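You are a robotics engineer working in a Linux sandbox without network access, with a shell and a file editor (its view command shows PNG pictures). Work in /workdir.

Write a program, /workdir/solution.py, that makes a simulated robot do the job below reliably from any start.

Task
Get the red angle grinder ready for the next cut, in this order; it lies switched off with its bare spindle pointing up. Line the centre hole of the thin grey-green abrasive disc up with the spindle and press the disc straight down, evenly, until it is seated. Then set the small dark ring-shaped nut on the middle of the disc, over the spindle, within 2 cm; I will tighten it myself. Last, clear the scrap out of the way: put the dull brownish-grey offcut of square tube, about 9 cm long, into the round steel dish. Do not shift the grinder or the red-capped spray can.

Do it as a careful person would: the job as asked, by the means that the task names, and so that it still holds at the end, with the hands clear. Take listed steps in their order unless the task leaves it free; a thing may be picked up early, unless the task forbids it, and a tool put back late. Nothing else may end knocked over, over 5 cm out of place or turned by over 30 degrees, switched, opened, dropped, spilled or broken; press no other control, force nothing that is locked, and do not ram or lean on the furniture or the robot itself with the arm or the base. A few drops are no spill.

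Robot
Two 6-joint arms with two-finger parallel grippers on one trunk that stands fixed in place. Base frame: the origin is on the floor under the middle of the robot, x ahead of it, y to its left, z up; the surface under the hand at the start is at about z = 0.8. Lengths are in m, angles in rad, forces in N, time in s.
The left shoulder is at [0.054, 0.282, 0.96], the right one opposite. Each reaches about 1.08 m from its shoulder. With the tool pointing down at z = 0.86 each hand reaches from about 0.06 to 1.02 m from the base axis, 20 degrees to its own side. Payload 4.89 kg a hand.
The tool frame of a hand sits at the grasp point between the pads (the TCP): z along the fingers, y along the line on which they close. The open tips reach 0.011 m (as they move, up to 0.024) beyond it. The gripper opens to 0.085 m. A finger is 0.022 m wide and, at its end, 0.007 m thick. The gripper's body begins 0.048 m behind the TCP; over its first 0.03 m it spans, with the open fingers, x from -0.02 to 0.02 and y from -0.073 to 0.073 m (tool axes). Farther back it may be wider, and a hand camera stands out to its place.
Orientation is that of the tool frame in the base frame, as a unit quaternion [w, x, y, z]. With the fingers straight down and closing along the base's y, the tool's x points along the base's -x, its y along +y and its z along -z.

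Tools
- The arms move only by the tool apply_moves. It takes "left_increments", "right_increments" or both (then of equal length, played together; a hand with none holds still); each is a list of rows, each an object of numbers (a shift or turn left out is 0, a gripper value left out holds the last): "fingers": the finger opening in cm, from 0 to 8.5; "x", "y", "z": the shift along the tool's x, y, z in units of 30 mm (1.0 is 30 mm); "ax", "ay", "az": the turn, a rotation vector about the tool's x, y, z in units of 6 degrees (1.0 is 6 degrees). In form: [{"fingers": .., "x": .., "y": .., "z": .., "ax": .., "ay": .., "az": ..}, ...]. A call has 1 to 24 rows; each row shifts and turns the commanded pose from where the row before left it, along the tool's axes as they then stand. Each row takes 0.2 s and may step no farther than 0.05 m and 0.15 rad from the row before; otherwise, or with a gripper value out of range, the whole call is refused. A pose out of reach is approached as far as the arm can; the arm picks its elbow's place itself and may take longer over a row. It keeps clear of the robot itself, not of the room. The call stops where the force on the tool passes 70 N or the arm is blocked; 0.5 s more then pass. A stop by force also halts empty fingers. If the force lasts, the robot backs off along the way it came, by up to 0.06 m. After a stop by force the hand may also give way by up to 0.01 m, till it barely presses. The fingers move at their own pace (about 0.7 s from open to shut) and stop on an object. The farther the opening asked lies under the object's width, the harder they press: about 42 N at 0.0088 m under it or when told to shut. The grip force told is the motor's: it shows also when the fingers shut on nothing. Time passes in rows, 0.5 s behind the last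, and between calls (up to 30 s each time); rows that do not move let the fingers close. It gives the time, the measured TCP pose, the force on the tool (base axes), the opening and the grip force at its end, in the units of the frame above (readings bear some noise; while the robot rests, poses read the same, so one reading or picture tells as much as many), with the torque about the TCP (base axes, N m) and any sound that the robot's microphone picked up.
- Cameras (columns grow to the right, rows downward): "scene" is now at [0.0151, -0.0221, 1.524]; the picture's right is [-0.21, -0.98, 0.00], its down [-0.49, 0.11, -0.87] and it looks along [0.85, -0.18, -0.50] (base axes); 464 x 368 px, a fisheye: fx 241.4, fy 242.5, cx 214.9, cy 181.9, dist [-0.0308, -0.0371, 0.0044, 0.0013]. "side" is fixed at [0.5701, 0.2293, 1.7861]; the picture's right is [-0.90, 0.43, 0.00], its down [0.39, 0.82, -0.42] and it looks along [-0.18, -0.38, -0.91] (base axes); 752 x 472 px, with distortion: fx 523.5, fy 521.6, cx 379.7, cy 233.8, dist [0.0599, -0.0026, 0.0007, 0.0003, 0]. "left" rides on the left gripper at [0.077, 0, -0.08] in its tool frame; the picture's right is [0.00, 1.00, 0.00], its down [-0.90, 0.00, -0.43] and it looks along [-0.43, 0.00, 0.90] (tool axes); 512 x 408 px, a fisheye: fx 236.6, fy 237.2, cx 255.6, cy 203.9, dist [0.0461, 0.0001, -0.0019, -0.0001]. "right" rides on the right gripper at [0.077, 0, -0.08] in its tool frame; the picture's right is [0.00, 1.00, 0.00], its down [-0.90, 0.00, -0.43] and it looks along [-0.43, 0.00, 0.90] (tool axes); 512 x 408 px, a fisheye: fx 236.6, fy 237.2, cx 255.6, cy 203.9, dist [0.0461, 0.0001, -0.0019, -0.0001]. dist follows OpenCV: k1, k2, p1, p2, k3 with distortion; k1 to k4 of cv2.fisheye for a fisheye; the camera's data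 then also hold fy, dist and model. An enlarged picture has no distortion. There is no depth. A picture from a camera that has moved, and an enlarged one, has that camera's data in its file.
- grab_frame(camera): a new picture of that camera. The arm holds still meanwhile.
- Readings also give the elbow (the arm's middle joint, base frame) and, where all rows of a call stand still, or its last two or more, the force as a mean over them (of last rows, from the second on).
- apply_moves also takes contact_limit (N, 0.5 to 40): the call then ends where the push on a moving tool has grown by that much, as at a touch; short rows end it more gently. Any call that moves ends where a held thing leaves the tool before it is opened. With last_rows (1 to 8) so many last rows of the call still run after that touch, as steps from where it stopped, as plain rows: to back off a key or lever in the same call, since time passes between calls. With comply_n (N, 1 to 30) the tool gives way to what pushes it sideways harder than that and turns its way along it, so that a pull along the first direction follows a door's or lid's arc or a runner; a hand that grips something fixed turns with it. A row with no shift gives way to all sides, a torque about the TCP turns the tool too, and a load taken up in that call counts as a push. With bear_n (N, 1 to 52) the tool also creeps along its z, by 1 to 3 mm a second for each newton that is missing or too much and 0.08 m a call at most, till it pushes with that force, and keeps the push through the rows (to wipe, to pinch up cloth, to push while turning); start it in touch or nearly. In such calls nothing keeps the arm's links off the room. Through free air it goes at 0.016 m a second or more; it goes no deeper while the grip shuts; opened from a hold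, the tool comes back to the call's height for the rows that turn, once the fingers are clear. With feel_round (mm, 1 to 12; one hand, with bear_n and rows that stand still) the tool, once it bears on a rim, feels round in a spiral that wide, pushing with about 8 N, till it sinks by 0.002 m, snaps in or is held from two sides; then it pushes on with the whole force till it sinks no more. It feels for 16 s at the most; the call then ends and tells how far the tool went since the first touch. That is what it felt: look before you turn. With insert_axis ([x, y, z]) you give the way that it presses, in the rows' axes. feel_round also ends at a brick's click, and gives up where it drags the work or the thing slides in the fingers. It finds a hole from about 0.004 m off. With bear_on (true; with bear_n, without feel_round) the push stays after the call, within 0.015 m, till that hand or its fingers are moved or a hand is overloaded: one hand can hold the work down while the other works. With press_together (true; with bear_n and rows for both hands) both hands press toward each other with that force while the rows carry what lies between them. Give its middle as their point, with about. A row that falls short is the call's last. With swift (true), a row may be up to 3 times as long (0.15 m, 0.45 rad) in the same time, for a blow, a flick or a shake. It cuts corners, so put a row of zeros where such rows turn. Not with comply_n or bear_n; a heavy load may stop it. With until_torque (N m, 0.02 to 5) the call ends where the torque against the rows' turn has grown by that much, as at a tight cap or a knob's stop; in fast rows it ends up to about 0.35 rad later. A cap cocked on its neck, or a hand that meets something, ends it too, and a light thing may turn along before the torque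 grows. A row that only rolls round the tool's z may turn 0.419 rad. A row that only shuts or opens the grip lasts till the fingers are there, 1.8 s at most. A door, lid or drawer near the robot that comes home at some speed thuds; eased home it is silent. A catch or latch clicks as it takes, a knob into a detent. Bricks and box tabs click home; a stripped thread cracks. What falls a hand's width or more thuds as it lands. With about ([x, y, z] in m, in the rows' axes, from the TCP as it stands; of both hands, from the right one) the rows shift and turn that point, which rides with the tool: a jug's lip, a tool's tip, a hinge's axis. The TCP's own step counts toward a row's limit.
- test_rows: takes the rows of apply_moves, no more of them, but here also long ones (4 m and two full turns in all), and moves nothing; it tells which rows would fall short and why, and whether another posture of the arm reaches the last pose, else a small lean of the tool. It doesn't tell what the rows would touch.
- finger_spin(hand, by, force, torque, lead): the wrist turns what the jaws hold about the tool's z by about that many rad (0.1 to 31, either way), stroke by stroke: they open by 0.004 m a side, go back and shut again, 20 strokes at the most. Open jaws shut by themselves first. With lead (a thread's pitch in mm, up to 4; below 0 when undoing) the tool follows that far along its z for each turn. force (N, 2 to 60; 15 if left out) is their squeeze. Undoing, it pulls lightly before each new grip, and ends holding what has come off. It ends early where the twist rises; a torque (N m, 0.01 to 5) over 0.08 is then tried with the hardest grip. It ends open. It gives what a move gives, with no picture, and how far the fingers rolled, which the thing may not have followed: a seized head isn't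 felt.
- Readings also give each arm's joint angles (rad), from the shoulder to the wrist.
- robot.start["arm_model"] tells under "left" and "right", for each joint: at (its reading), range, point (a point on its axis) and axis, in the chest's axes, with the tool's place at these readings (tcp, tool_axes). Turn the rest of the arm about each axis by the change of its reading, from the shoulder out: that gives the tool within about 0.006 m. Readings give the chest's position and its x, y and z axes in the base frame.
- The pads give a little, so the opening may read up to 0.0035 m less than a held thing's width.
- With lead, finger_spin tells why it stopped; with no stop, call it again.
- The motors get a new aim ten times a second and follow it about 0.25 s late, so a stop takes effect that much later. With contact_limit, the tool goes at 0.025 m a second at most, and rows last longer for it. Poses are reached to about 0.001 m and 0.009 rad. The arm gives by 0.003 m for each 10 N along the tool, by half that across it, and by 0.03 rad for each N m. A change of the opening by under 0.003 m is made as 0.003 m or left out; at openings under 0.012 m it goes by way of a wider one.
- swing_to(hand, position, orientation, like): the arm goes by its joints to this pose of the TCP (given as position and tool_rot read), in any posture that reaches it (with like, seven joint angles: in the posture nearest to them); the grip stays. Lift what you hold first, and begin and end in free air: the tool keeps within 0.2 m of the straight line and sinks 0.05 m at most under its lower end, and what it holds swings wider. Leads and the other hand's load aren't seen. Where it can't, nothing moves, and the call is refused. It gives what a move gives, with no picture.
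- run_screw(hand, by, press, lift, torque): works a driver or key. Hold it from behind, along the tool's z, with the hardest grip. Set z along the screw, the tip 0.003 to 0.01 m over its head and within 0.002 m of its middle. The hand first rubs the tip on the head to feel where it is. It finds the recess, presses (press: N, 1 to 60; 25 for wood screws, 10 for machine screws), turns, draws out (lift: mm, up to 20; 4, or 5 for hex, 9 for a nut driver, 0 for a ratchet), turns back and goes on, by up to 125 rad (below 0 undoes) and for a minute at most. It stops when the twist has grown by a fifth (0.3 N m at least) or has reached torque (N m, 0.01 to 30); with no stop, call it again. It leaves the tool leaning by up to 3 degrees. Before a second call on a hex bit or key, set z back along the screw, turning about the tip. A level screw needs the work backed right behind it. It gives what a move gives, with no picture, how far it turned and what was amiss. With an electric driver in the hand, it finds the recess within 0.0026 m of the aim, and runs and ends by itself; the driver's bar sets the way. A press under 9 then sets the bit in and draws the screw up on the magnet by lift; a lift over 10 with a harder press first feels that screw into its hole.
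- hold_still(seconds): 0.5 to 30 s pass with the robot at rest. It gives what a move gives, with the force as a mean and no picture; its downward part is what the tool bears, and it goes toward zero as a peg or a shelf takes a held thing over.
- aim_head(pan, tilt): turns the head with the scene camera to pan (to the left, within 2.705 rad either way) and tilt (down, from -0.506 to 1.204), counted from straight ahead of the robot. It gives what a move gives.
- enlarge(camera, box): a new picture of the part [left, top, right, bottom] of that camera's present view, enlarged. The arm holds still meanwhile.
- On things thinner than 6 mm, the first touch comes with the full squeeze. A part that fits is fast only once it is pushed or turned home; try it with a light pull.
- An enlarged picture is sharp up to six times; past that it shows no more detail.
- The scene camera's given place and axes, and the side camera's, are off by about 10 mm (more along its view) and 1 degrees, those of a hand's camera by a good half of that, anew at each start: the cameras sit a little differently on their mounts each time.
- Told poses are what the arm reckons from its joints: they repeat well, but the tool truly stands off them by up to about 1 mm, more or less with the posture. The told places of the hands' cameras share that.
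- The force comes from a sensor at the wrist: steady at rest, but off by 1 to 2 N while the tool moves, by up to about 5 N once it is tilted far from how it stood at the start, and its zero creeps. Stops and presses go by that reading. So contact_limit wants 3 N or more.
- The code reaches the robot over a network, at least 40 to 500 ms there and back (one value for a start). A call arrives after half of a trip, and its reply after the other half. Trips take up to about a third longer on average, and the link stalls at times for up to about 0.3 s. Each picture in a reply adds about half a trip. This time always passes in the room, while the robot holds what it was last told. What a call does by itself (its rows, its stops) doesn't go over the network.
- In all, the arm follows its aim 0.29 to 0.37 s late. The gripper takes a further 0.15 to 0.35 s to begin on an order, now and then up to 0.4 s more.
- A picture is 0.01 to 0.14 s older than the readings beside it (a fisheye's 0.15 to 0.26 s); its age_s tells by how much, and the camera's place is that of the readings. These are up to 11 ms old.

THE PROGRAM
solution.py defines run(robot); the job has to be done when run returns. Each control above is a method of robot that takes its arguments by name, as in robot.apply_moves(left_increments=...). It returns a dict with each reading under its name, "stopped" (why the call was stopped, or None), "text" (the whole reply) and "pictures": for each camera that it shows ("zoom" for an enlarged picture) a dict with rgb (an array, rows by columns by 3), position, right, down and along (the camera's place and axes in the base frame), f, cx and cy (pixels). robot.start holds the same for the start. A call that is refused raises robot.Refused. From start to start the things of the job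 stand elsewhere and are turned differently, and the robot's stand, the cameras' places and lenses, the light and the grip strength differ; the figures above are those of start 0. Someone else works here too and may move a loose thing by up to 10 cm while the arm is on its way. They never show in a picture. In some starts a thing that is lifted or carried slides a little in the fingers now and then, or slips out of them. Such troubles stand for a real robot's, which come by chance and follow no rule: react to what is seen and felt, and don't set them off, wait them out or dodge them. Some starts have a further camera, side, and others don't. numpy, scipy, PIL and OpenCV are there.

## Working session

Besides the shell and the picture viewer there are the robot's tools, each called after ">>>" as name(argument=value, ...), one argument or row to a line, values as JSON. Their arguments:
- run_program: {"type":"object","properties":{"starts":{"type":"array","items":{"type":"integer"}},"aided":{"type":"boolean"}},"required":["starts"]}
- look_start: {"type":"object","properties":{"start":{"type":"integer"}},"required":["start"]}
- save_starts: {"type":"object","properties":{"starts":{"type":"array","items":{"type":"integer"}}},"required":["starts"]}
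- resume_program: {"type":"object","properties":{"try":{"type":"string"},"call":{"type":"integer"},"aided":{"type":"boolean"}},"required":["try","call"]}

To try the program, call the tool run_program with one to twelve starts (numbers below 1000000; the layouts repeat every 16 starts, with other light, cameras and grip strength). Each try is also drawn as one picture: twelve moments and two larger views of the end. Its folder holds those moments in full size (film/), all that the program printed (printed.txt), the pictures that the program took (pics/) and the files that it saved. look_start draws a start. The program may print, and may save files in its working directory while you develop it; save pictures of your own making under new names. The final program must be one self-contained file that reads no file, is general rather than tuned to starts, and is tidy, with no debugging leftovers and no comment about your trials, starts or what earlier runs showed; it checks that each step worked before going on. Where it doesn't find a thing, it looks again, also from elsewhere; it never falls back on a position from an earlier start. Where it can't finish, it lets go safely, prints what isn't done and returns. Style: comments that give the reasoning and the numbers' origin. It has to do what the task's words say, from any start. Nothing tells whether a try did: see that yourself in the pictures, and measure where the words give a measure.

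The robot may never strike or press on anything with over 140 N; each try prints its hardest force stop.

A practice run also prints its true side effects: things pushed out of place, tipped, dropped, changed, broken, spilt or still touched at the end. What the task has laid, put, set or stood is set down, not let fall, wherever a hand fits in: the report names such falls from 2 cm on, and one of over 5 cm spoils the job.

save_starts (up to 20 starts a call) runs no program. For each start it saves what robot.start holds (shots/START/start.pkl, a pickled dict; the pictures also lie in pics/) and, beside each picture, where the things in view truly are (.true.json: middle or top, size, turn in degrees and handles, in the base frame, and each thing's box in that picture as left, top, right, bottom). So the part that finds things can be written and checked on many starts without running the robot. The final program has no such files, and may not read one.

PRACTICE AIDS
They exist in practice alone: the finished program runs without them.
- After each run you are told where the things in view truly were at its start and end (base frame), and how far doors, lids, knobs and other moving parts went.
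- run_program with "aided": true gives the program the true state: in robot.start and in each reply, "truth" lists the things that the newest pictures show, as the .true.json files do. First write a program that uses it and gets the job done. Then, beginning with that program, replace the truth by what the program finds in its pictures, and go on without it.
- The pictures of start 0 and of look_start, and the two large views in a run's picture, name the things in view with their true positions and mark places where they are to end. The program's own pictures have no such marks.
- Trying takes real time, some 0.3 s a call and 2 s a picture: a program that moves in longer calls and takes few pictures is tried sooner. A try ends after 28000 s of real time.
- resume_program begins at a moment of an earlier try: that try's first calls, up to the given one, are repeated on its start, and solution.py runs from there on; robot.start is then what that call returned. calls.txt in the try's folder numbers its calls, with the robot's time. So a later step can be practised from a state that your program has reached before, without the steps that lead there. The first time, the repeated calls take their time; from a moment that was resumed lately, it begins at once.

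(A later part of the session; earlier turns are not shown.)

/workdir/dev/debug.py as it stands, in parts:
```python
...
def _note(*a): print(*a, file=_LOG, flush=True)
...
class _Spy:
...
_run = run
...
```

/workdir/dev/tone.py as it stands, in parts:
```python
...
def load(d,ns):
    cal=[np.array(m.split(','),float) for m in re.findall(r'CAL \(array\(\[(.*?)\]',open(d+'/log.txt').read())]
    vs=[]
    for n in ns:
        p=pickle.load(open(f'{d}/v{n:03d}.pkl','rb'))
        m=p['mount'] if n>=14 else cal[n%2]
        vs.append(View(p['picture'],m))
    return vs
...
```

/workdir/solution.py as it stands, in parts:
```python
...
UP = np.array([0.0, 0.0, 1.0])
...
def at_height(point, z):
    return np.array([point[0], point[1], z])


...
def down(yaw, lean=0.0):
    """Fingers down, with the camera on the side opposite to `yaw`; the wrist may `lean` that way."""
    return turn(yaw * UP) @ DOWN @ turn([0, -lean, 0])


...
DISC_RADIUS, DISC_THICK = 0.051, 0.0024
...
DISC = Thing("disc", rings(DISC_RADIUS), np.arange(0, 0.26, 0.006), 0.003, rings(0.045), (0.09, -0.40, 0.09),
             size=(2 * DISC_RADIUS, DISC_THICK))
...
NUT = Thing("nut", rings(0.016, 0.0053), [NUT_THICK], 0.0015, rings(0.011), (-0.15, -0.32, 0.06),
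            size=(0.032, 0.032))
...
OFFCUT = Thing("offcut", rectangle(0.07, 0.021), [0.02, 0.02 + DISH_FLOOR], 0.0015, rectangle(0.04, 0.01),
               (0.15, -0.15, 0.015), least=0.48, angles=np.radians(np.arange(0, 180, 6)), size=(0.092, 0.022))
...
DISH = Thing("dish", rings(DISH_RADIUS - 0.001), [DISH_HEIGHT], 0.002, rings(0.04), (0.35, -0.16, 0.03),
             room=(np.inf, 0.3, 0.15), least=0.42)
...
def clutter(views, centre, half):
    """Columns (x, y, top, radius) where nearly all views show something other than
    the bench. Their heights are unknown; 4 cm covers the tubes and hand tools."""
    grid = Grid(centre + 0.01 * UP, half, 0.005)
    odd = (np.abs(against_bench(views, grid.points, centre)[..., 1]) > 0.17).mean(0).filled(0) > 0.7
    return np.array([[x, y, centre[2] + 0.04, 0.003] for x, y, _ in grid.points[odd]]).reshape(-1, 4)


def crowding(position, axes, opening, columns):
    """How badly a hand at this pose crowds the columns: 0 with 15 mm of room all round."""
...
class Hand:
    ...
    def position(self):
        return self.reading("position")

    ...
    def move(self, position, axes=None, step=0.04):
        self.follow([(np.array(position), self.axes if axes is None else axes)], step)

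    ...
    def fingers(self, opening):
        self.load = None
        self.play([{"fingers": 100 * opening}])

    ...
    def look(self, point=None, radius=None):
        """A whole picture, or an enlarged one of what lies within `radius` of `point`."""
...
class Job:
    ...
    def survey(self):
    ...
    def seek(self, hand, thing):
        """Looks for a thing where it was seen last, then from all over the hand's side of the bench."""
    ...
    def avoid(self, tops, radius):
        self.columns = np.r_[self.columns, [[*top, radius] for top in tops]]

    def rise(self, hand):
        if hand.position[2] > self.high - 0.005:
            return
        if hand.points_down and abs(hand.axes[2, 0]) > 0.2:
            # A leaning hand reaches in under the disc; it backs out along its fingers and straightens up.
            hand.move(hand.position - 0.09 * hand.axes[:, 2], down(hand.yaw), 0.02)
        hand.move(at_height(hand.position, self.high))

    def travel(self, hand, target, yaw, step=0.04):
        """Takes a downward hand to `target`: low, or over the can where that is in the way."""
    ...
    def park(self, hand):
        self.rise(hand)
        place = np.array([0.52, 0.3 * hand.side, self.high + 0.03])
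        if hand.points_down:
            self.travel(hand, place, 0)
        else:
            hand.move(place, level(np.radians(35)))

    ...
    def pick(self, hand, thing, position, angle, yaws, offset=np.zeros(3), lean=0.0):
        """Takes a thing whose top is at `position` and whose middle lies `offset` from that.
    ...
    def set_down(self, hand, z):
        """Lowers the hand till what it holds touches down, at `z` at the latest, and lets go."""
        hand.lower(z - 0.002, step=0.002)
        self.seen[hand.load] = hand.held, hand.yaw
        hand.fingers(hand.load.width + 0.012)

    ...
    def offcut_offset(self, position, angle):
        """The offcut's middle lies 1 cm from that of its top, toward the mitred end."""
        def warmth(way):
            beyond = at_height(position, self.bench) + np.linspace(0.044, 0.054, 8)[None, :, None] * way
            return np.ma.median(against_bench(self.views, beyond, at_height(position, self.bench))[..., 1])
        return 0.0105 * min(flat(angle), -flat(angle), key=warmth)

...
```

View /workdir/runs/032_start32/film.png

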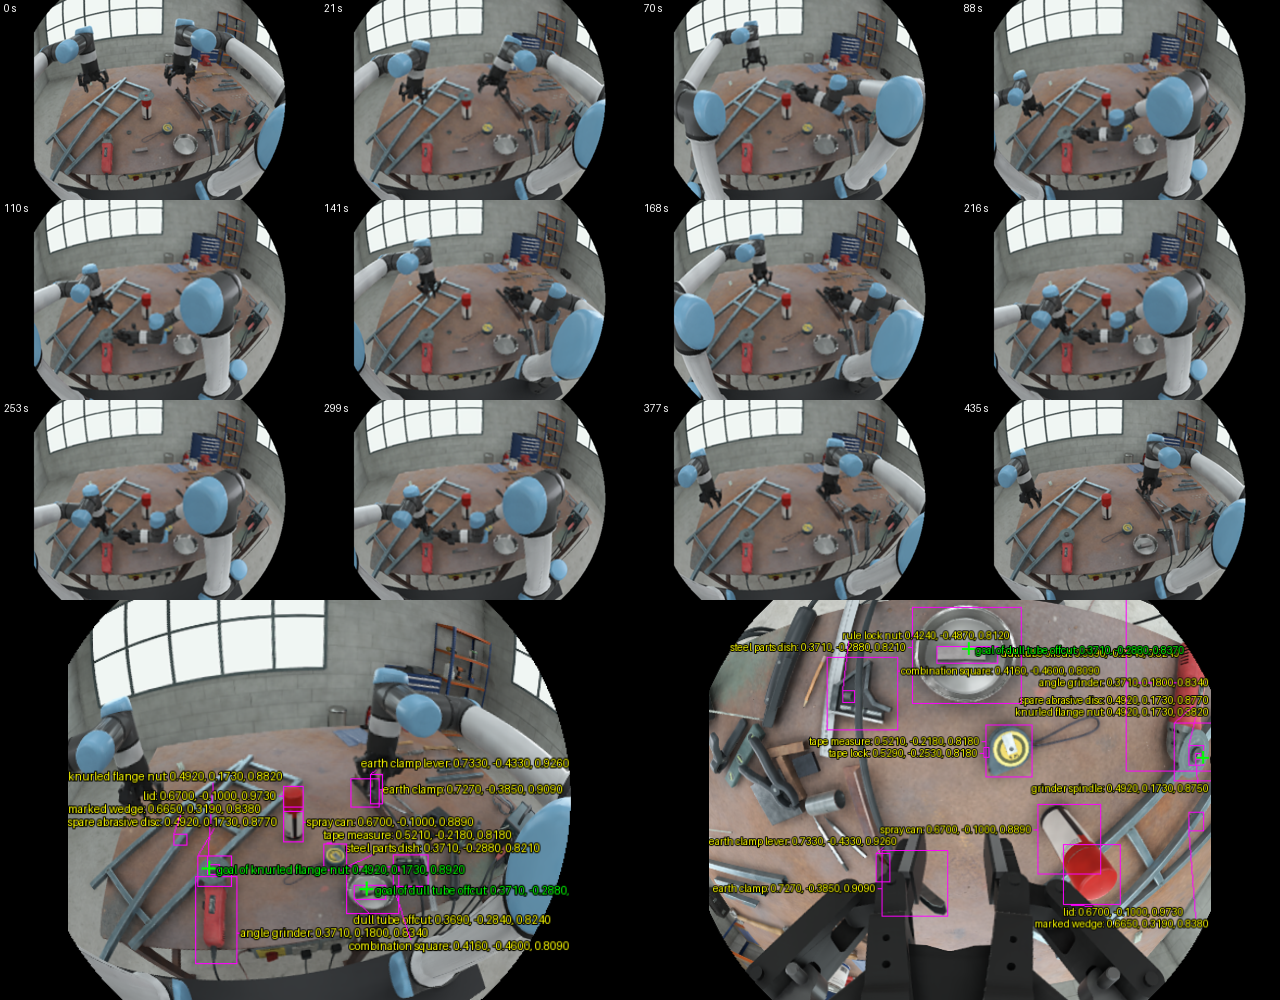

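```bash
cd /workdir && ls dev; cat dev/inject.py; echo ----; cat dev/f1.py; python3 - <<'EOF'
import json,glob,re
seen={}
for d in sorted(glob.glob('/workdir/shots/*'), key=lambda p:int(p.split('/')[-1])):
    T={}
    for f in glob.glob(d+'/pics/*.true.json'):
        j=json.load(open(f))
        for t in (j if isinstance(j,list) else j.get('things',[])):
            T[t['name']]=t
    print(d.split('/')[-1], [(n[-6:],T[n]['centre'][:2],T[n].get('yaw')) for n in ('grinder spindle','spare abrasive disc','knurled flange nut','dull tube offcut','steel parts dish') if n in T])
EOF
```

```text
base.py
common.py
debug.py
e10.py
e11.py
e2.py
e3.py
e4.py
e5.py
e6.py
e7.py
e8.py
e9.py
exp.py
f1.py
fp.py
fp2.py
gaps.py
inject.py
kin.py
lg.sh
mk.sh
mounts012.pkl
stat.py
t_cache.py
t_cal.py
t_det.py
t_map.py
tone.py
ts.py
view.py
vv.py
x1.py
x2.py
x3.py
x4.py
x5.py
# ---- development only: lets the nut fall on purpose, to practise the recoveries ----
_FAULTS = None
_start_nut = Job.start_nut
def _start_nut2(self):
    global _FAULTS
    if _FAULTS is None:
        rng = np.random.default_rng(int(abs(self.link.robot.start['pictures']['scene']['position'][0]) * 1e6) + _SEED)
        _FAULTS = _faults(rng)
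    if not _FAULTS: return _start_nut(self)
    r, d, dz = _FAULTS.pop(0)
    left = self.left
    home = self.homes[NUT][0] - self.hub
    hover = self.hub + (SPINDLE_OVER_DISC + TIPS + dz) * UP
    self.travel(left, hover + r * flat(np.arctan2(home[1], home[0]) + d), np.radians(140), 0.03)
    left.fingers(0.046)
    self.link.do('hold_still', seconds=1.5)
    left.move(left.position + 0.08 * UP); left.look()
    print('INJ r %.3f d %.0f dz %.3f' % (r, np.degrees(d), dz), _true('nut'))
    _note('INJ r %.3f d %.0f dz %.3f' % (r, np.degrees(d), dz), _true('nut'), 'hub', self.hub)
    raise Setback('injected')
Job.start_nut = _start_nut2
def _persist(self, step):
    for attempt in range(14):
        try:
            if attempt: self.withdraw()
            return step()
        except Setback as setback:
            if 'injected' not in str(setback): print(f"Setback: {setback}.")
    raise Trouble("it went wrong time after time")
Job.persist = _persist
_OFF = None
_travel = Job.travel
def _travel2(self, hand, target, yaw, step=0.04):
    global _OFF
    if hand.load is OFFCUT:
        if _OFF is None:
            _OFF = _off(np.random.default_rng(int(abs(self.link.robot.start['pictures']['scene']['position'][1]) * 1e6) + _SEED))
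        if _OFF:
            r = _OFF.pop(0)
            way = at_height(self.homes[OFFCUT][0] - target, 0); way /= np.linalg.norm(way)
            _travel(self, hand, target + r * way, yaw, step)
            hand.fingers(0.04)
            self.link.do('hold_still', seconds=1.5)
            hand.move(hand.position + 0.12 * UP); hand.look()
            print('INJ offcut r %.3f' % r, _true('offcut'), _true('dish'))
            _note('INJ offcut r %.3f' % r, _true('offcut'), _true('dish'))
            raise Setback('injected')
    return _travel(self, hand, target, yaw, step)
Job.travel = _travel2
----
_SEED = 1
def _faults(rng):
    return [(rng.uniform(0.05, 0.062), rng.uniform(-0.2, 0.2), 0.02), (rng.uniform(0.022, 0.045), rng.uniform(-3, 3), 0.02),
            (rng.uniform(0.003, 0.02), rng.uniform(-3, 3), 0.02)]
def _off(rng):
    return [rng.uniform(0.10, 0.14), rng.uniform(0.0, 0.04), rng.uniform(0.04, 0.10)]
0 [('pindle', [0.492, 0.175], None), ('e disc', [0.67, -0.1], 90.0), ('ge nut', [0.55, 0.04], 90.0), ('offcut', [0.4, -0.014], 90.0), ('s dish', [0.371, -0.288], -87.0)]
1 [('pindle', [0.492, 0.125], None), ('e disc', [0.67, -0.15], 90.0), ('ge nut', [0.55, -0.01], 90.0), ('offcut', [0.4, -0.064], 90.0), ('s dish', [0.38, -0.25], 90.0)]
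2 [('pindle', [0.542, 0.175], None), ('e disc', [0.72, -0.1], 90.0), ('ge nut', [0.6, 0.04], 90.0), ('offcut', [0.45, -0.014], 90.0), ('s dish', [0.43, -0.2], 90.0)]
3 [('pindle', [0.492, 0.175], None), ('e disc', [0.67, -0.1], 90.0), ('ge nut', [0.55, 0.04], 90.0), ('offcut', [0.4, -0.014], 90.0), ('s dish', [0.38, -0.2], 90.0)]
4 [('pindle', [0.443, 0.176], None), ('e disc', [0.62, -0.1], 90.0), ('ge nut', [0.5, 0.04], 90.0), ('offcut', [0.35, -0.014], 90.0), ('s dish', [0.33, -0.2], 90.0)]
5 [('pindle', [0.542, 0.176], None), ('e disc', [0.72, -0.1], 90.0), ('ge nut', [0.6, 0.04], 90.0), ('offcut', [0.45, -0.014], 90.0), ('s dish', [0.43, -0.2], 90.0)]
6 [('pindle', [0.492, 0.175], None), ('e disc', [0.67, -0.1], 90.0), ('ge nut', [0.55, 0.04], 90.0), ('offcut', [0.4, -0.014], 90.0), ('s dish', [0.38, -0.2], 90.0)]
7 [('pindle', [0.443, 0.176], None), ('e disc', [0.62, -0.1], 90.0), ('ge nut', [0.5, 0.04], 90.0), ('offcut', [0.35, -0.014], 90.0), ('s dish', [0.33, -0.2], 90.0)]
8 [('pindle', [0.542, 0.176], None), ('e disc', [0.72, -0.1], 90.0), ('ge nut', [0.6, 0.04], 90.0), ('offcut', [0.45, -0.014], 90.0), ('s dish', [0.43, -0.2], 90.0)]
9 [('pindle', [0.492, 0.175], None), ('e disc', [0.67, -0.1], 90.0), ('ge nut', [0.55, 0.04], 90.0), ('offcut', [0.4, -0.014], 90.0), ('s dish', [0.38, -0.2], 90.0)]
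10 [('pindle', [0.443, 0.176], None), ('e disc', [0.62, -0.1], 90.0), ('ge nut', [0.5, 0.04], 90.0), ('offcut', [0.35, -0.014], 90.0), ('s dish', [0.33, -0.2], 90.0)]
11 [('pindle', [0.492, 0.175], None), ('e disc', [0.67, -0.1], 90.0), ('ge nut', [0.55, 0.04], 90.0), ('offcut', [0.4, -0.014], 90.0), ('s dish', [0.38, -0.2], 90.0)]
12 [('pindle', [0.443, 0.176], None), ('e disc', [0.62, -0.1], 90.0), ('ge nut', [0.5, 0.04], 90.0), ('offcut', [0.35, -0.014], 90.0), ('s dish', [0.33, -0.2], 90.0)]
13 [('pindle', [0.492, 0.175], None), ('e disc', [0.67, -0.1], 90.0), ('ge nut', [0.55, 0.04], 90.0), ('offcut', [0.4, -0.014], 90.0), ('s dish', [0.38, -0.2], 90.0)]
14 [('pindle', [0.443, 0.176], None), ('e disc', [0.62, -0.1], 90.0), ('ge nut', [0.5, 0.04], 90.0), ('offcut', [0.35, -0.014], 90.0), ('s dish', [0.33, -0.2], 90.0)]
15 [('pindle', [0.443, 0.176], None), ('e disc', [0.62, -0.1], 90.0), ('ge nut', [0.5, 0.04], 90.0), ('offcut', [0.35, -0.014], 90.0), ('s dish', [0.33, -0.2], 90.0)]
16 [('pindle', [0.492, 0.176], None), ('e disc', [0.67, -0.1], 90.0), ('ge nut', [0.55, 0.04], 90.0), ('offcut', [0.4, -0.014], 90.0), ('s dish', [0.371, -0.288], -87.0)]
17 [('pindle', [0.492, 0.125], None), ('e disc', [0.67, -0.15], 90.0), ('ge nut', [0.55, -0.01], 90.0), ('offcut', [0.4, -0.064], 90.0), ('s dish', [0.38, -0.25], 90.0)]
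18 [('pindle', [0.542, 0.175], None), ('e disc', [0.72, -0.1], 90.0), ('ge nut', [0.6, 0.04], 90.0), ('offcut', [0.45, -0.014], 90.0), ('s dish', [0.43, -0.2], 90.0)]
19 [('pindle', [0.492, 0.175], None), ('e disc', [0.67, -0.1], 90.0), ('ge nut', [0.55, 0.04], 90.0), ('offcut', [0.4, -0.014], 90.0), ('s dish', [0.38, -0.2], 90.0)]
```

```bash
cd /workdir && cat > dev/shuffle.py <<'EOF'

# ---- development only: the robot rearranges the things first, to practise other layouts ----
def _free(job, rng, origin, own, points, margin, reach, others):
    cols = clutter(job.overview, np.array([0.55, 0.0, job.bench]), 0.45)[:, :2]
    cols = cols[~own(cols)]
    for _ in range(3000):
        p = origin[:2] + rng.uniform(-reach, reach, 2); a = rng.uniform(-np.pi / 2, np.pi / 2)
        if not 0.03 < np.linalg.norm(p - origin[:2]) < reach: continue
        q = points * np.exp(1j * a) + p[0] + 1j * p[1]; q = np.c_[q.real, q.imag]
        if np.sum(np.linalg.norm(q[:, None] - cols, axis=-1).min(0) < margin) > 2: continue
        if any(np.linalg.norm(q - o[:2], axis=1).min() < r + margin for o, r in others): continue
        return np.r_[p, origin[2]], a
    return origin, 0.0
def _shuffle(robot):
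    rng = np.random.default_rng(int(abs(robot.start['pictures']['scene']['position'][0]) * 1e6) + _SEED)
    job = Job(robot); left, right = job.hands
    home = {h: (h.position, h.axes) for h in job.hands}
    job.survey()
    can = job.seen[DISC][0]; job.avoid([can], DISC_RADIUS)
    spindle = job.seen[Grinder][0]; job.avoid([spindle], 0.035)
    dish, nut, (off, ang) = job.seen[DISH][0], job.seen[NUT][0], job.seen[OFFCUT]
    fixed = [(can, 0.05), (spindle, 0.055)]
    if 'dish' in _WHAT:
        new, _ = _free(job, rng, dish, lambda c: np.linalg.norm(c - dish[:2], axis=1) < 0.11, np.array([0j]), 0.082, 0.13,
                       fixed + [(nut, 0.02), (off, 0.05)])
        yaw = np.pi / 2; rim = np.array([-0.071, 0, 0])
        right.fingers(0.035); job.travel(right, dish + rim + 0.08 * UP, yaw); right.move(dish + rim + 0.004 * UP, step=0.01)
        right.fingers(0); right.move(right.position + 0.06 * UP, step=0.01)
        right.move(new + rim + 0.064 * UP, step=0.015); right.move(new + rim + 0.02 * UP, step=0.01); right.move(new + rim + 0.005 * UP, step=0.003)
        right.fingers(0.035); job.park(right); dish = new
    if 'offcut' in _WHAT:
        off, ang = job.seek(right, OFFCUT); o = job.offcut_offset(off, ang)
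        new, a = _free(job, rng, off + o, lambda c: np.linalg.norm(c - (off + o)[:2], axis=1) < 0.055,
                       np.linspace(-0.036, 0.036, 7) * np.exp(1j * ang), 0.022, 0.12, fixed + [(nut, 0.02), (dish, 0.075)])
        job.pick(right, OFFCUT, off, ang, ang + np.pi * np.arange(-2, 3), o)
        z = right.position[2]; yaw = right.yaw + a
        if abs(yaw) > 2.6: yaw -= np.pi * np.sign(yaw)
        right.move(right.position + 0.08 * UP); job.travel(right, at_height(new, z + 0.08), yaw); right.move(at_height(new, z + 0.01), step=0.01)
        job.set_down(right, z); job.park(right); off = new
    if 'nut' in _WHAT:
        new, a = _free(job, rng, nut, lambda c: np.linalg.norm(c - nut[:2], axis=1) < 0.03, np.array([0j]), 0.026, 0.13,
                       fixed + [(off, 0.05), (dish, 0.075)])
        nut, _ = job.seek(left, NUT)
        job.pick(left, NUT, nut, 0, np.radians(np.arange(-170, 171, 10)))
        z = left.position[2]
        cols = np.r_[clutter(job.overview, at_height(new, job.bench), 0.16), job.columns]
        yaw = min(np.radians(np.arange(-150, 151, 15)), key=lambda y: crowding(at_height(new, z), down(y), 0.046, cols) + 0.1 * abs(y))
        job.rise(left); job.travel(left, at_height(new, z + 0.1), yaw); left.move(at_height(new, z + 0.01), step=0.01)
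        job.set_down(left, z); job.park(left)
    if 'can' in _WHAT: _move_can(job, rng, can, fixed[1:] + [(off, 0.05), (dish, 0.075), (nut, 0.02)])
    if 'grinder' in _WHAT: _turn_grinder(job, rng)
    for h in job.hands:
        h.fingers(0.085); h.move(*home[h]); h.look()
    print('SHUFFLED', *[(n[-6:], _TRUTH[n]['centre'], _TRUTH[n].get('yaw')) for n in ('angle grinder', 'spare abrasive disc', 'knurled flange nut', 'dull tube offcut', 'steel parts dish') if n in _TRUTH])
    _note('SHUFFLED')
def run(robot):
    robot = _Spy(robot)
    try:
        _shuffle(robot)
        _run(robot)
    except Exception:
        _note(_tb.format_exc()); print(_tb.format_exc()[-400:])
EOF
cat > dev/s1.py <<'EOF'
_SEED = 1
_WHAT = ('dish', 'offcut', 'nut')
EOF
cp solution.py final_v1.py; cat src/*.py dev/debug.py dev/shuffle.py dev/s1.py > solution.py; python3 -c "import ast;ast.parse(open('/workdir/solution.py').read())"
```

```text
(no output)
```

>>> run_program(
  starts=[0,1,2,3,4,5],
  aided=true,
)

```text
start 0: the program ran to its end; ended at 131 s after 66 calls; force stops 0; side effects: parts dish was pushed out of place; picture: runs/033_start0/film.png
truly, at the start (base frame, m): grinder spindle middle [0.492, 0.175, 0.875], turned to -0.0 degrees (shut 0.0, open 360.0); knurled flange nut middle [0.55, 0.04, 0.804], turned 90.0 degrees; spare abrasive disc middle [0.67, -0.1, 1.0], turned 90.0 degrees; dull tube offcut middle [0.4, -0.014, 0.81], turned 90.0 degrees; steel parts dish middle [0.371, -0.288, 0.821], turned -87.0 degrees; lid middle [0.67, -0.1, 0.973], turned 90.0 degrees; marked wedge middle [0.665, 0.319, 0.838], turned 152.0 degrees; spindle lock button middle [0.524, 0.173, 0.842], slid to -0.0 (shut 0.0, open 0.004); welded chair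 frame middle [0.726, 0.276, 0.813], turned 138.0 degrees; tape measure middle [0.521, -0.218, 0.818], turned 113.0 degrees; spray can middle [0.67, -0.1, 0.889], turned 90.0 degrees; tape hook middle [0.568, -0.244, 0.818], slid to -0.0 (shut 0.0, open 1.0); grinder switch middle [0.394, 0.213, 0.83], slid to 0.0 (shut 0.0, open 0.013); angle grinder middle [0.371, 0.181, 0.834], turned -3.0 degrees; earth clamp middle [0.727, -0.385, 0.909], turned 96.0 degrees; earth clamp lever middle [0.733, -0.433, 0.926], turned to -0.3 degrees (shut -4.0, open 36.0)
truly, at the end (base frame, m): grinder spindle middle [0.492, 0.175, 0.875], turned to -0.0 degrees (shut 0.0, open 360.0); knurled flange nut middle [0.623, 0.005, 0.804], turned 86.0 degrees; spare abrasive disc middle [0.67, -0.1, 1.0], turned 90.0 degrees; dull tube offcut middle [0.417, 0.029, 0.81], turned 56.0 degrees; steel parts dish middle [0.42, -0.336, 0.821], turned -89.0 degrees; spindle lock button middle [0.524, 0.173, 0.842], slid to -0.0 (shut 0.0, open 0.004); wrist strap middle [0.494, -0.106, 0.803]; spray can middle [0.67, -0.1, 0.889], turned 90.0 degrees; angle grinder middle [0.371, 0.181, 0.834], turned -3.0 degrees; lid middle [0.67, -0.1, 0.973], turned 90.0 degrees; grinder switch middle [0.394, 0.213, 0.83], slid to 0.0 (shut 0.0, open 0.013); tape measure middle [0.521, -0.218, 0.818], turned 113.0 degrees; welded chair frame middle [0.726, 0.276, 0.813], turned 138.0 degrees; tape lock middle [0.529, -0.253, 0.818], slid to 0.0 (shut 0.0, open 0.012); marked wedge middle [0.665, 0.319, 0.838], turned 152.0 degrees; earth clamp middle [0.727, -0.385, 0.909], turned 96.0 degrees
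truly, parts that move: grinder spindle turns from 0 (shut) to 360 (open) degrees: -0 at the start, -0 to -0 on the way, -0 at the end; spindle lock button slides from 0 (shut) to 4 (open) mm: -0 at the start, -0 to -0 on the way, -0 at the end; tape hook slides from 0 (shut) to 1000 (open) mm: -0 at the start, -0 to -0 on the way, -0 at the end; grinder switch slides from 0 (shut) to 13 (open) mm: 0 at the start, 0 to 0 on the way, 0 at the end; earth clamp lever turns from -4 (shut) to 36 (open) degrees: -0.3 at the start, -0.3 to -0.3 on the way, -0.3 at the end; tape lock slides from 0 (shut) to 12 (open) mm: 0 at the start, 0 to 0 on the way, 0 at the end; rule lock nut turns from 0 (shut) to 120 (open) degrees: 0 at the start, 0 to 0 on the way, 0 at the end; steel rule slides from -150 (shut) to 70 (open) mm: -0 at the start, -0 to -0 on the way, -0 at the end
point([view], thing.name, thing.outline, position, angle)
                      ~~~~~~~~^^^^^^^^^^^^^^^^^^^^^^^^^^^^^^^^^^^^^^^^^^^^^^^^^^^^
  File "solution.py", line 1152, in pinpoint
    r = _pinpoint(views, name, outline, position, *a, **k); return r
  File "solution.py", line 349, in pinpoint
    raise Setback(f"the {name} is not where it was")
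<run_path>.Setback: the nut is not where it was

start 1: the program ran to its end; ended at 68 s after 31 calls; force stops 0; side effects: parts dish was pushed out of place; picture: runs/033_start1/film.png
truly, at the start (base frame, m): grinder spindle middle [0.492, 0.125, 0.875], turned to -0.0 degrees (shut 0.0, open 360.0); knurled flange nut middle [0.55, -0.01, 0.804], turned 90.0 degrees; spare abrasive disc middle [0.67, -0.15, 1.0], turned 90.0 degrees; dull tube offcut middle [0.4, -0.064, 0.81], turned 90.0 degrees; steel parts dish middle [0.38, -0.25, 0.821], turned 90.0 degrees; lid middle [0.67, -0.15, 0.973], turned 90.0 degrees; spindle lock button middle [0.524, 0.123, 0.842], slid to -0.0 (shut 0.0, open 0.004); angle grinder middle [0.371, 0.131, 0.834], turned -3.0 degrees; grinder switch middle [0.394, 0.163, 0.83], slid to 0.0 (shut 0.0, open 0.013); spray can middle [0.67, -0.15, 0.889], turned 90.0 degrees; tape measure middle [0.521, -0.268, 0.818], turned 113.0 degrees; earth clamp middle [0.727, -0.435, 0.909], turned 96.0 degrees
truly, at the end (base frame, m): grinder spindle middle [0.492, 0.125, 0.875], turned to -0.0 degrees (shut 0.0, open 360.0); knurled flange nut middle [0.55, -0.01, 0.804], turned 90.0 degrees; spare abrasive disc middle [0.67, -0.15, 1.0], turned 90.0 degrees; dull tube offcut middle [0.4, -0.064, 0.81], turned 90.0 degrees; steel parts dish middle [0.354, -0.3, 0.821], turned 90.0 degrees; spindle lock button middle [0.524, 0.123, 0.842], slid to -0.0 (shut 0.0, open 0.004); grinder switch middle [0.394, 0.163, 0.83], slid to -0.0 (shut 0.0, open 0.013); angle grinder middle [0.371, 0.131, 0.834], turned -3.0 degrees; marked wedge middle [0.665, 0.269, 0.838], turned 152.0 degrees; tape measure middle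 [0.521, -0.268, 0.818], turned 113.0 degrees; tape lock middle [0.529, -0.303, 0.818], slid to 0.0 (shut 0.0, open 0.012); wrist strap middle [0.494, -0.156, 0.803]; combination square middle [0.416, -0.51, 0.809], turned 164.0 degrees; rule lock nut middle [0.424, -0.537, 0.812], turned to 0.0 degrees (shut 0.0, open 120.0); steel rule middle [0.386, -0.564, 0.809], slid to -0.0 (shut -0.15, open 0.07); welded chair frame middle [0.726, 0.226, 0.813], turned 138.0 degrees
truly, parts that move: grinder spindle turns from 0 (shut) to 360 (open) degrees: -0 at the start, -0 to -0 on the way, -0 at the end; spindle lock button slides from 0 (shut) to 4 (open) mm: -0 at the start, -0 to -0 on the way, -0 at the end; grinder switch slides from 0 (shut) to 13 (open) mm: 0 at the start, 0 to 0 on the way, -0 at the end; earth clamp lever turns from -4 (shut) to 36 (open) degrees: -0.3 at the start, -0.3 to -0.3 on the way, -0.3 at the end; tape lock slides from 0 (shut) to 12 (open) mm: 0 at the start, 0 to 0 on the way, 0 at the end; rule lock nut turns from 0 (shut) to 120 (open) degrees: 0 at the start, 0 to 0 on the way, 0 at the end; steel rule slides from -150 (shut) to 70 (open) mm: -0 at the start, -0 to -0 on the way, -0 at the end; mains switch turns from 0 (shut) to 90 (open) degrees: 90 at the start, 90 to 90 on the way, 90 at the end
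le "solution.py", line 531, in move
    self.follow([(np.array(position), self.axes if axes is None else axes)], step)
    ~~~~~~~~~~~^^^^^^^^^^^^^^^^^^^^^^^^^^^^^^^^^^^^^^^^^^^^^^^^^^^^^^^^^^^^^^^^^^^
  File "solution.py", line 528, in follow
    raise Setback(f"the {self.name} hand {'was stopped' if stopped else 'fell short'} on its way")
<run_path>.Setback: the right hand fell short on its way

start 2: the program ran to its end; ended at 140 s after 71 calls; force stops 0; side effects: disc nut tipped; parts dish was pushed out of place; disc nut was dropped, not set down; knurled flange nut was let fall 8 cm into its place; picture: runs/033_start2/film.png
truly, at the start (base frame, m): grinder spindle middle [0.542, 0.175, 0.875], turned to -0.0 degrees (shut 0.0, open 360.0); knurled flange nut middle [0.6, 0.04, 0.804], turned 90.0 degrees; spare abrasive disc middle [0.72, -0.1, 1.0], turned 90.0 degrees; dull tube offcut middle [0.45, -0.014, 0.81], turned 90.0 degrees; steel parts dish middle [0.43, -0.2, 0.821], turned 90.0 degrees; lid middle [0.72, -0.1, 0.973], turned 90.0 degrees; tape measure middle [0.571, -0.218, 0.818], turned 113.0 degrees; tape lock middle [0.579, -0.253, 0.818], slid to 0.0 (shut 0.0, open 0.012); spray can middle [0.72, -0.1, 0.889], turned 90.0 degrees; earth clamp middle [0.777, -0.385, 0.909], turned 96.0 degrees; earth clamp lever middle [0.783, -0.433, 0.926], turned to -0.3 degrees (shut -4.0, open 36.0); wrist strap middle [0.544, -0.106, 0.803]; angle grinder middle [0.421, 0.181, 0.834], turned -3.0 degrees; grinder switch middle [0.444, 0.213, 0.83], slid to 0.0 (shut 0.0, open 0.013)
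truly, at the end (base frame, m): grinder spindle middle [0.542, 0.175, 0.875], turned to -0.0 degrees (shut 0.0, open 360.0); knurled flange nut middle [0.601, 0.013, 0.804], turned -92.0 degrees; spare abrasive disc middle [0.72, -0.1, 1.0], turned 90.0 degrees; dull tube offcut middle [0.47, -0.046, 0.81], turned 46.0 degrees; steel parts dish middle [0.42, -0.255, 0.821], turned 90.0 degrees; lid middle [0.72, -0.1, 0.973], turned 90.0 degrees; spindle lock button middle [0.574, 0.173, 0.842], slid to -0.0 (shut 0.0, open 0.004); spray can middle [0.72, -0.1, 0.889], turned 90.0 degrees; wrist strap middle [0.544, -0.106, 0.803]; angle grinder middle [0.421, 0.181, 0.834], turned -3.0 degrees; grinder switch middle [0.444, 0.213, 0.83], slid to 0.0 (shut 0.0, open 0.013); tape lock middle [0.579, -0.253, 0.818], slid to 0.0 (shut 0.0, open 0.012); tape measure middle [0.571, -0.218, 0.818], turned 113.0 degrees; marked wedge middle [0.715, 0.319, 0.838], turned 152.0 degrees; earth clamp middle [0.777, -0.385, 0.909], turned 96.0 degrees; welded chair frame middle [0.776, 0.276, 0.813], turned 138.0 degrees
truly, parts that move: grinder spindle turns from 0 (shut) to 360 (open) degrees: -0 at the start, -0 to -0 on the way, -0 at the end; tape lock slides from 0 (shut) to 12 (open) mm: 0 at the start, 0 to 0 on the way, 0 at the end; earth clamp lever turns from -4 (shut) to 36 (open) degrees: -0.3 at the start, -0.3 to -0.3 on the way, -0.3 at the end; grinder switch slides from 0 (shut) to 13 (open) mm: 0 at the start, 0 to 0 on the way, 0 at the end; spindle lock button slides from 0 (shut) to 4 (open) mm: -0 at the start, -0 to -0 on the way, -0 at the end; tape hook slides from 0 (shut) to 1000 (open) mm: -0 at the start, -0 to -0 on the way, -0 at the end; rule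 lock nut turns from 0 (shut) to 120 (open) degrees: 0 at the start, 0 to 0 on the way, 0 at the end; steel rule slides from -150 (shut) to 70 (open) mm: -0 at the start, -0 to -0 on the way, -0 at the end
self.axes if axes is None else axes)], step)
    ~~~~~~~~~~~^^^^^^^^^^^^^^^^^^^^^^^^^^^^^^^^^^^^^^^^^^^^^^^^^^^^^^^^^^^^^^^^^^^
  File "solution.py", line 526, in follow
    stopped = self.play(self.rows(poses, step) + STILL, **options)
  File "solution.py", line 522, in play
    raise Setback(f"the {name} has slipped out of the fingers")
<run_path>.Setback: the nut has slipped out of the fingers

start 3: the program ran to its end; ended at 627 s after 316 calls; force stops 0; side effects: none; picture: runs/033_start3/film.png
truly, at the start (base frame, m): grinder spindle middle [0.492, 0.175, 0.875], turned to -0.0 degrees (shut 0.0, open 360.0); knurled flange nut middle [0.55, 0.04, 0.804], turned 90.0 degrees; spare abrasive disc middle [0.67, -0.1, 1.0], turned 90.0 degrees; dull tube offcut middle [0.4, -0.014, 0.81], turned 90.0 degrees; steel parts dish middle [0.38, -0.2, 0.821], turned 90.0 degrees; lid middle [0.67, -0.1, 0.973], turned 90.0 degrees; spray can middle [0.67, -0.1, 0.889], turned 90.0 degrees; spindle lock button middle [0.524, 0.173, 0.842], slid to -0.0 (shut 0.0, open 0.004); tape measure middle [0.521, -0.218, 0.818], turned 113.0 degrees; angle grinder middle [0.371, 0.181, 0.834], turned -3.0 degrees; grinder switch middle [0.394, 0.213, 0.83], slid to 0.0 (shut 0.0, open 0.013); wrist strap middle [0.494, -0.106, 0.803]; marked wedge middle [0.665, 0.319, 0.838], turned 152.0 degrees; earth clamp middle [0.727, -0.385, 0.909], turned 96.0 degrees; earth clamp lever middle [0.733, -0.433, 0.926], turned to -0.3 degrees (shut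 -4.0, open 36.0); welded chair frame middle [0.726, 0.276, 0.813], turned 138.0 degrees
truly, at the end (base frame, m): grinder spindle middle [0.492, 0.172, 0.875], turned to 19.9 degrees (shut 0.0, open 360.0); knurled flange nut middle [0.496, -0.051, 0.806], turned 92.0 degrees; spare abrasive disc middle [0.492, 0.172, 0.877], turned 140.0 degrees; dull tube offcut middle [0.37, 0.016, 0.81], turned 69.0 degrees; steel parts dish middle [0.343, -0.215, 0.821], turned 90.0 degrees; lid middle [0.67, -0.1, 0.973], turned 90.0 degrees; spindle lock button middle [0.524, 0.171, 0.842], slid to -0.0 (shut 0.0, open 0.004); tape lock middle [0.529, -0.253, 0.818], slid to 0.0 (shut 0.0, open 0.012); earth clamp middle [0.727, -0.385, 0.909], turned 96.0 degrees; tape hook middle [0.568, -0.244, 0.818], slid to -0.0 (shut 0.0, open 1.0); marked wedge middle [0.665, 0.319, 0.838], turned 152.0 degrees; tape measure middle [0.521, -0.218, 0.818], turned 113.0 degrees; earth clamp lever middle [0.733, -0.433, 0.926], turned to -0.3 degrees (shut -4.0, open 36.0); grinder switch middle [0.394, 0.212, 0.832], slid to 0.0 (shut 0.0, open 0.013); angle grinder middle [0.371, 0.179, 0.834], turned -3.0 degrees; spray can middle [0.67, -0.1, 0.889], turned 90.0 degrees
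truly, parts that move: grinder spindle turns from 0 (shut) to 360 (open) degrees: -0 at the start, -0.3 to 19.9 on the way, 19.9 at the end; spindle lock button slides from 0 (shut) to 4 (open) mm: -0 at the start, -0 to -0 on the way, -0 at the end; grinder switch slides from 0 (shut) to 13 (open) mm: 0 at the start, 0 to 0 on the way, 0 at the end; earth clamp lever turns from -4 (shut) to 36 (open) degrees: -0.3 at the start, -0.3 to -0.3 on the way, -0.3 at the end; tape hook slides from 0 (shut) to 1000 (open) mm: -0 at the start, -0 to -0 on the way, -0 at the end; tape lock slides from 0 (shut) to 12 (open) mm: 0 at the start, 0 to 0 on the way, 0 at the end; rule lock nut turns from 0 (shut) to 120 (open) degrees: 0 at the start, 0 to 0 on the way, 0 at the end; steel rule slides from -150 (shut) to 70 (open) mm: -0 at the start, -0 to -0 on the way, -0 at the end
SHUFFLED ('rinder', [0.371, 0.181, 0.834], -3.0) ('e disc', [0.67, -0.1, 1.0], 90.0) ('ge nut', [0.497, -0.053, 0.806], 91.0) ('offcut', [0.37, 0.016, 0.81], 69.0) ('s dish', [0.343, -0.215, 0.821], 90.0)
Setback: the nut is not where it was.
Setback: the fingers did not get hold of the nut.
Setback: the fingers did not get hold of the nut.
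Setback: the fingers did not get hold of the nut.
Setback: the fingers did not get hold of the nut.
Setback: the fingers did not get hold of the nut.
Setback: the fingers did not get hold of the nut.
Setback: the fingers did not get hold of the nut.
Giving up: it went wrong time after time. Not done: setting the nut on the disc, putting the offcut into the dish.

start 4: the program ran to its end; ended at 558 s after 277 calls; force stops 0; side effects: parts dish was pushed out of place; picture: runs/033_start4/film.png
truly, at the start (base frame, m): grinder spindle middle [0.443, 0.176, 0.874], turned to -0.0 degrees (shut 0.0, open 360.0); knurled flange nut middle [0.5, 0.04, 0.804], turned 90.0 degrees; spare abrasive disc middle [0.62, -0.1, 1.0], turned 90.0 degrees; dull tube offcut middle [0.35, -0.014, 0.81], turned 90.0 degrees; steel parts dish middle [0.33, -0.2, 0.821], turned 90.0 degrees; earth clamp middle [0.677, -0.385, 0.909], turned 96.0 degrees; earth clamp lever middle [0.683, -0.432, 0.926], turned to -0.3 degrees (shut -4.0, open 36.0); lid middle [0.62, -0.1, 0.973], turned 90.0 degrees; spindle lock button middle [0.474, 0.173, 0.842], slid to -0.0 (shut 0.0, open 0.004); spray can middle [0.62, -0.1, 0.889], turned 90.0 degrees; marked wedge middle [0.615, 0.32, 0.838], turned 152.0 degrees; tape hook middle [0.518, -0.244, 0.818], slid to -0.0 (shut 0.0, open 1.0); tape lock middle [0.479, -0.252, 0.818], slid to 0.0 (shut 0.0, open 0.012); rusty angle iron middle [0.702, -0.475, 0.825], turned -174.0 degrees; tape measure middle [0.471, -0.218, 0.818], turned 113.0 degrees; welded chair frame middle [0.676, 0.276, 0.813], turned 138.0 degrees
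truly, at the end (base frame, m): grinder spindle middle [0.444, 0.173, 0.875], turned to -112.7 degrees (shut 0.0, open 360.0); knurled flange nut middle [0.444, 0.172, 0.882], turned 125.0 degrees; spare abrasive disc middle [0.444, 0.173, 0.877], turned 24.0 degrees; dull tube offcut middle [0.331, -0.302, 0.824], turned 59.0 degrees; steel parts dish middle [0.332, -0.304, 0.821], turned 90.0 degrees; lid middle [0.62, -0.1, 0.973], turned 90.0 degrees; earth clamp middle [0.675, -0.385, 0.903], turned 96.0 degrees; earth clamp lever middle [0.68, -0.433, 0.92], turned to -0.3 degrees (shut -4.0, open 36.0); marked wedge middle [0.615, 0.32, 0.838], turned 152.0 degrees; tape lock middle [0.479, -0.252, 0.818], slid to 0.0 (shut 0.0, open 0.012); spindle lock button middle [0.476, 0.172, 0.842], slid to -0.0 (shut 0.0, open 0.004); tape measure middle [0.471, -0.218, 0.818], turned 113.0 degrees; spray can middle [0.62, -0.1, 0.889], turned 90.0 degrees; grinder switch middle [0.346, 0.213, 0.832], slid to 0.0 (shut 0.0, open 0.013); angle grinder middle [0.323, 0.18, 0.834], turned -3.0 degrees; welded chair frame middle [0.676, 0.276, 0.813], turned 138.0 degrees
truly, parts that move: grinder spindle turns from 0 (shut) to 360 (open) degrees: -0 at the start, -113.4 to 0.3 on the way, -112.7 at the end; earth clamp lever turns from -4 (shut) to 36 (open) degrees: -0.3 at the start, -0.3 to -0.3 on the way, -0.3 at the end; spindle lock button slides from 0 (shut) to 4 (open) mm: -0 at the start, -0 to -0 on the way, -0 at the end; tape hook slides from 0 (shut) to 1000 (open) mm: -0 at the start, -0 to -0 on the way, -0 at the end; tape lock slides from 0 (shut) to 12 (open) mm: 0 at the start, 0 to 0 on the way, 0 at the end; grinder switch slides from 0 (shut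) to 13 (open) mm: 0 at the start, 0 to 0 on the way, 0 at the end; rule lock nut turns from 0 (shut) to 120 (open) degrees: 0 at the start, 0 to 0 on the way, 0 at the end; mains switch turns from 0 (shut) to 90 (open) degrees: 90 at the start, 90 to 90 on the way, 90 at the end
SHUFFLED ('rinder', [0.323, 0.181, 0.835], -3.0) ('e disc', [0.62, -0.1, 1.0], 90.0) ('ge nut', [0.404, 0.054, 0.804], 90.0) ('offcut', [0.327, 0.012, 0.81], 59.0) ('s dish', [0.332, -0.304, 0.821], 90.0)
The disc is seated, the nut lies loose on it, and the offcut is in the dish.

start 5: the program ran to its end; ended at 604 s after 272 calls; force stops 0; side effects: none; picture: runs/033_start5/film.png
truly, at the start (base frame, m): grinder spindle middle [0.542, 0.176, 0.875], turned to -0.0 degrees (shut 0.0, open 360.0); knurled flange nut middle [0.6, 0.04, 0.804], turned 90.0 degrees; spare abrasive disc middle [0.72, -0.1, 1.0], turned 90.0 degrees; dull tube offcut middle [0.45, -0.014, 0.81], turned 90.0 degrees; steel parts dish middle [0.43, -0.2, 0.821], turned 90.0 degrees; spindle lock button middle [0.574, 0.173, 0.842], slid to -0.0 (shut 0.0, open 0.004); grinder switch middle [0.444, 0.214, 0.83], slid to 0.0 (shut 0.0, open 0.013); angle grinder middle [0.421, 0.181, 0.834], turned -3.0 degrees; lid middle [0.72, -0.1, 0.973], turned 90.0 degrees; marked wedge middle [0.715, 0.32, 0.838], turned 152.0 degrees; tape measure middle [0.571, -0.218, 0.818], turned 113.0 degrees
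truly, at the end (base frame, m): grinder spindle middle [0.542, 0.174, 0.875], turned to -4.7 degrees (shut 0.0, open 360.0); knurled flange nut middle [0.542, 0.173, 0.882], turned -114.0 degrees; spare abrasive disc middle [0.542, 0.174, 0.877], turned 108.0 degrees; dull tube offcut middle [0.443, -0.237, 0.824], turned 122.0 degrees; steel parts dish middle [0.442, -0.237, 0.821], turned 90.0 degrees; spindle lock button middle [0.574, 0.173, 0.842], slid to -0.0 (shut 0.0, open 0.004); tape lock middle [0.579, -0.252, 0.818], slid to 0.0 (shut 0.0, open 0.012); tape measure middle [0.571, -0.218, 0.818], turned 113.0 degrees; lid middle [0.72, -0.1, 0.973], turned 90.0 degrees; angle grinder middle [0.421, 0.18, 0.834], turned -3.0 degrees; tape hook middle [0.618, -0.244, 0.818], slid to -0.0 (shut 0.0, open 1.0); marked wedge middle [0.715, 0.32, 0.838], turned 152.0 degrees; earth clamp middle [0.778, -0.385, 0.909], turned 96.0 degrees; earth clamp lever middle [0.783, -0.432, 0.926], turned to -0.3 degrees (shut -4.0, open 36.0); combination square middle [0.466, -0.46, 0.809], turned 164.0 degrees; rule lock nut middle [0.474, -0.487, 0.812], turned to 0.0 degrees (shut 0.0, open 120.0)
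truly, parts that move: grinder spindle turns from 0 (shut) to 360 (open) degrees: -0 at the start, -5.1 to -0 on the way, -4.7 at the end; spindle lock button slides from 0 (shut) to 4 (open) mm: -0 at the start, -0 to -0 on the way, -0 at the end; grinder switch slides from 0 (shut) to 13 (open) mm: 0 at the start, 0 to 0 on the way, -0 at the end; earth clamp lever turns from -4 (shut) to 36 (open) degrees: -0.3 at the start, -0.3 to -0.3 on the way, -0.3 at the end; tape hook slides from 0 (shut) to 1000 (open) mm: -0 at the start, -0 to -0 on the way, -0 at the end; tape lock slides from 0 (shut) to 12 (open) mm: 0 at the start, 0 to 0 on the way, 0 at the end; rule lock nut turns from 0 (shut) to 120 (open) degrees: 0 at the start, 0 to 0 on the way, 0 at the end; steel rule slides from -150 (shut) to 70 (open) mm: -0 at the start, -0 to -0 on the way, -0 at the end
SHUFFLED ('rinder', [0.421, 0.181, 0.834], -3.0) ('e disc', [0.72, -0.1, 1.0], 90.0) ('ge nut', [0.515, 0.037, 0.804], 91.0) ('offcut', [0.378, -0.052, 0.81], 122.0) ('s dish', [0.442, -0.237, 0.821], 90.0)
The disc is seated, the nut lies loose on it, and the offcut is in the dish.
```

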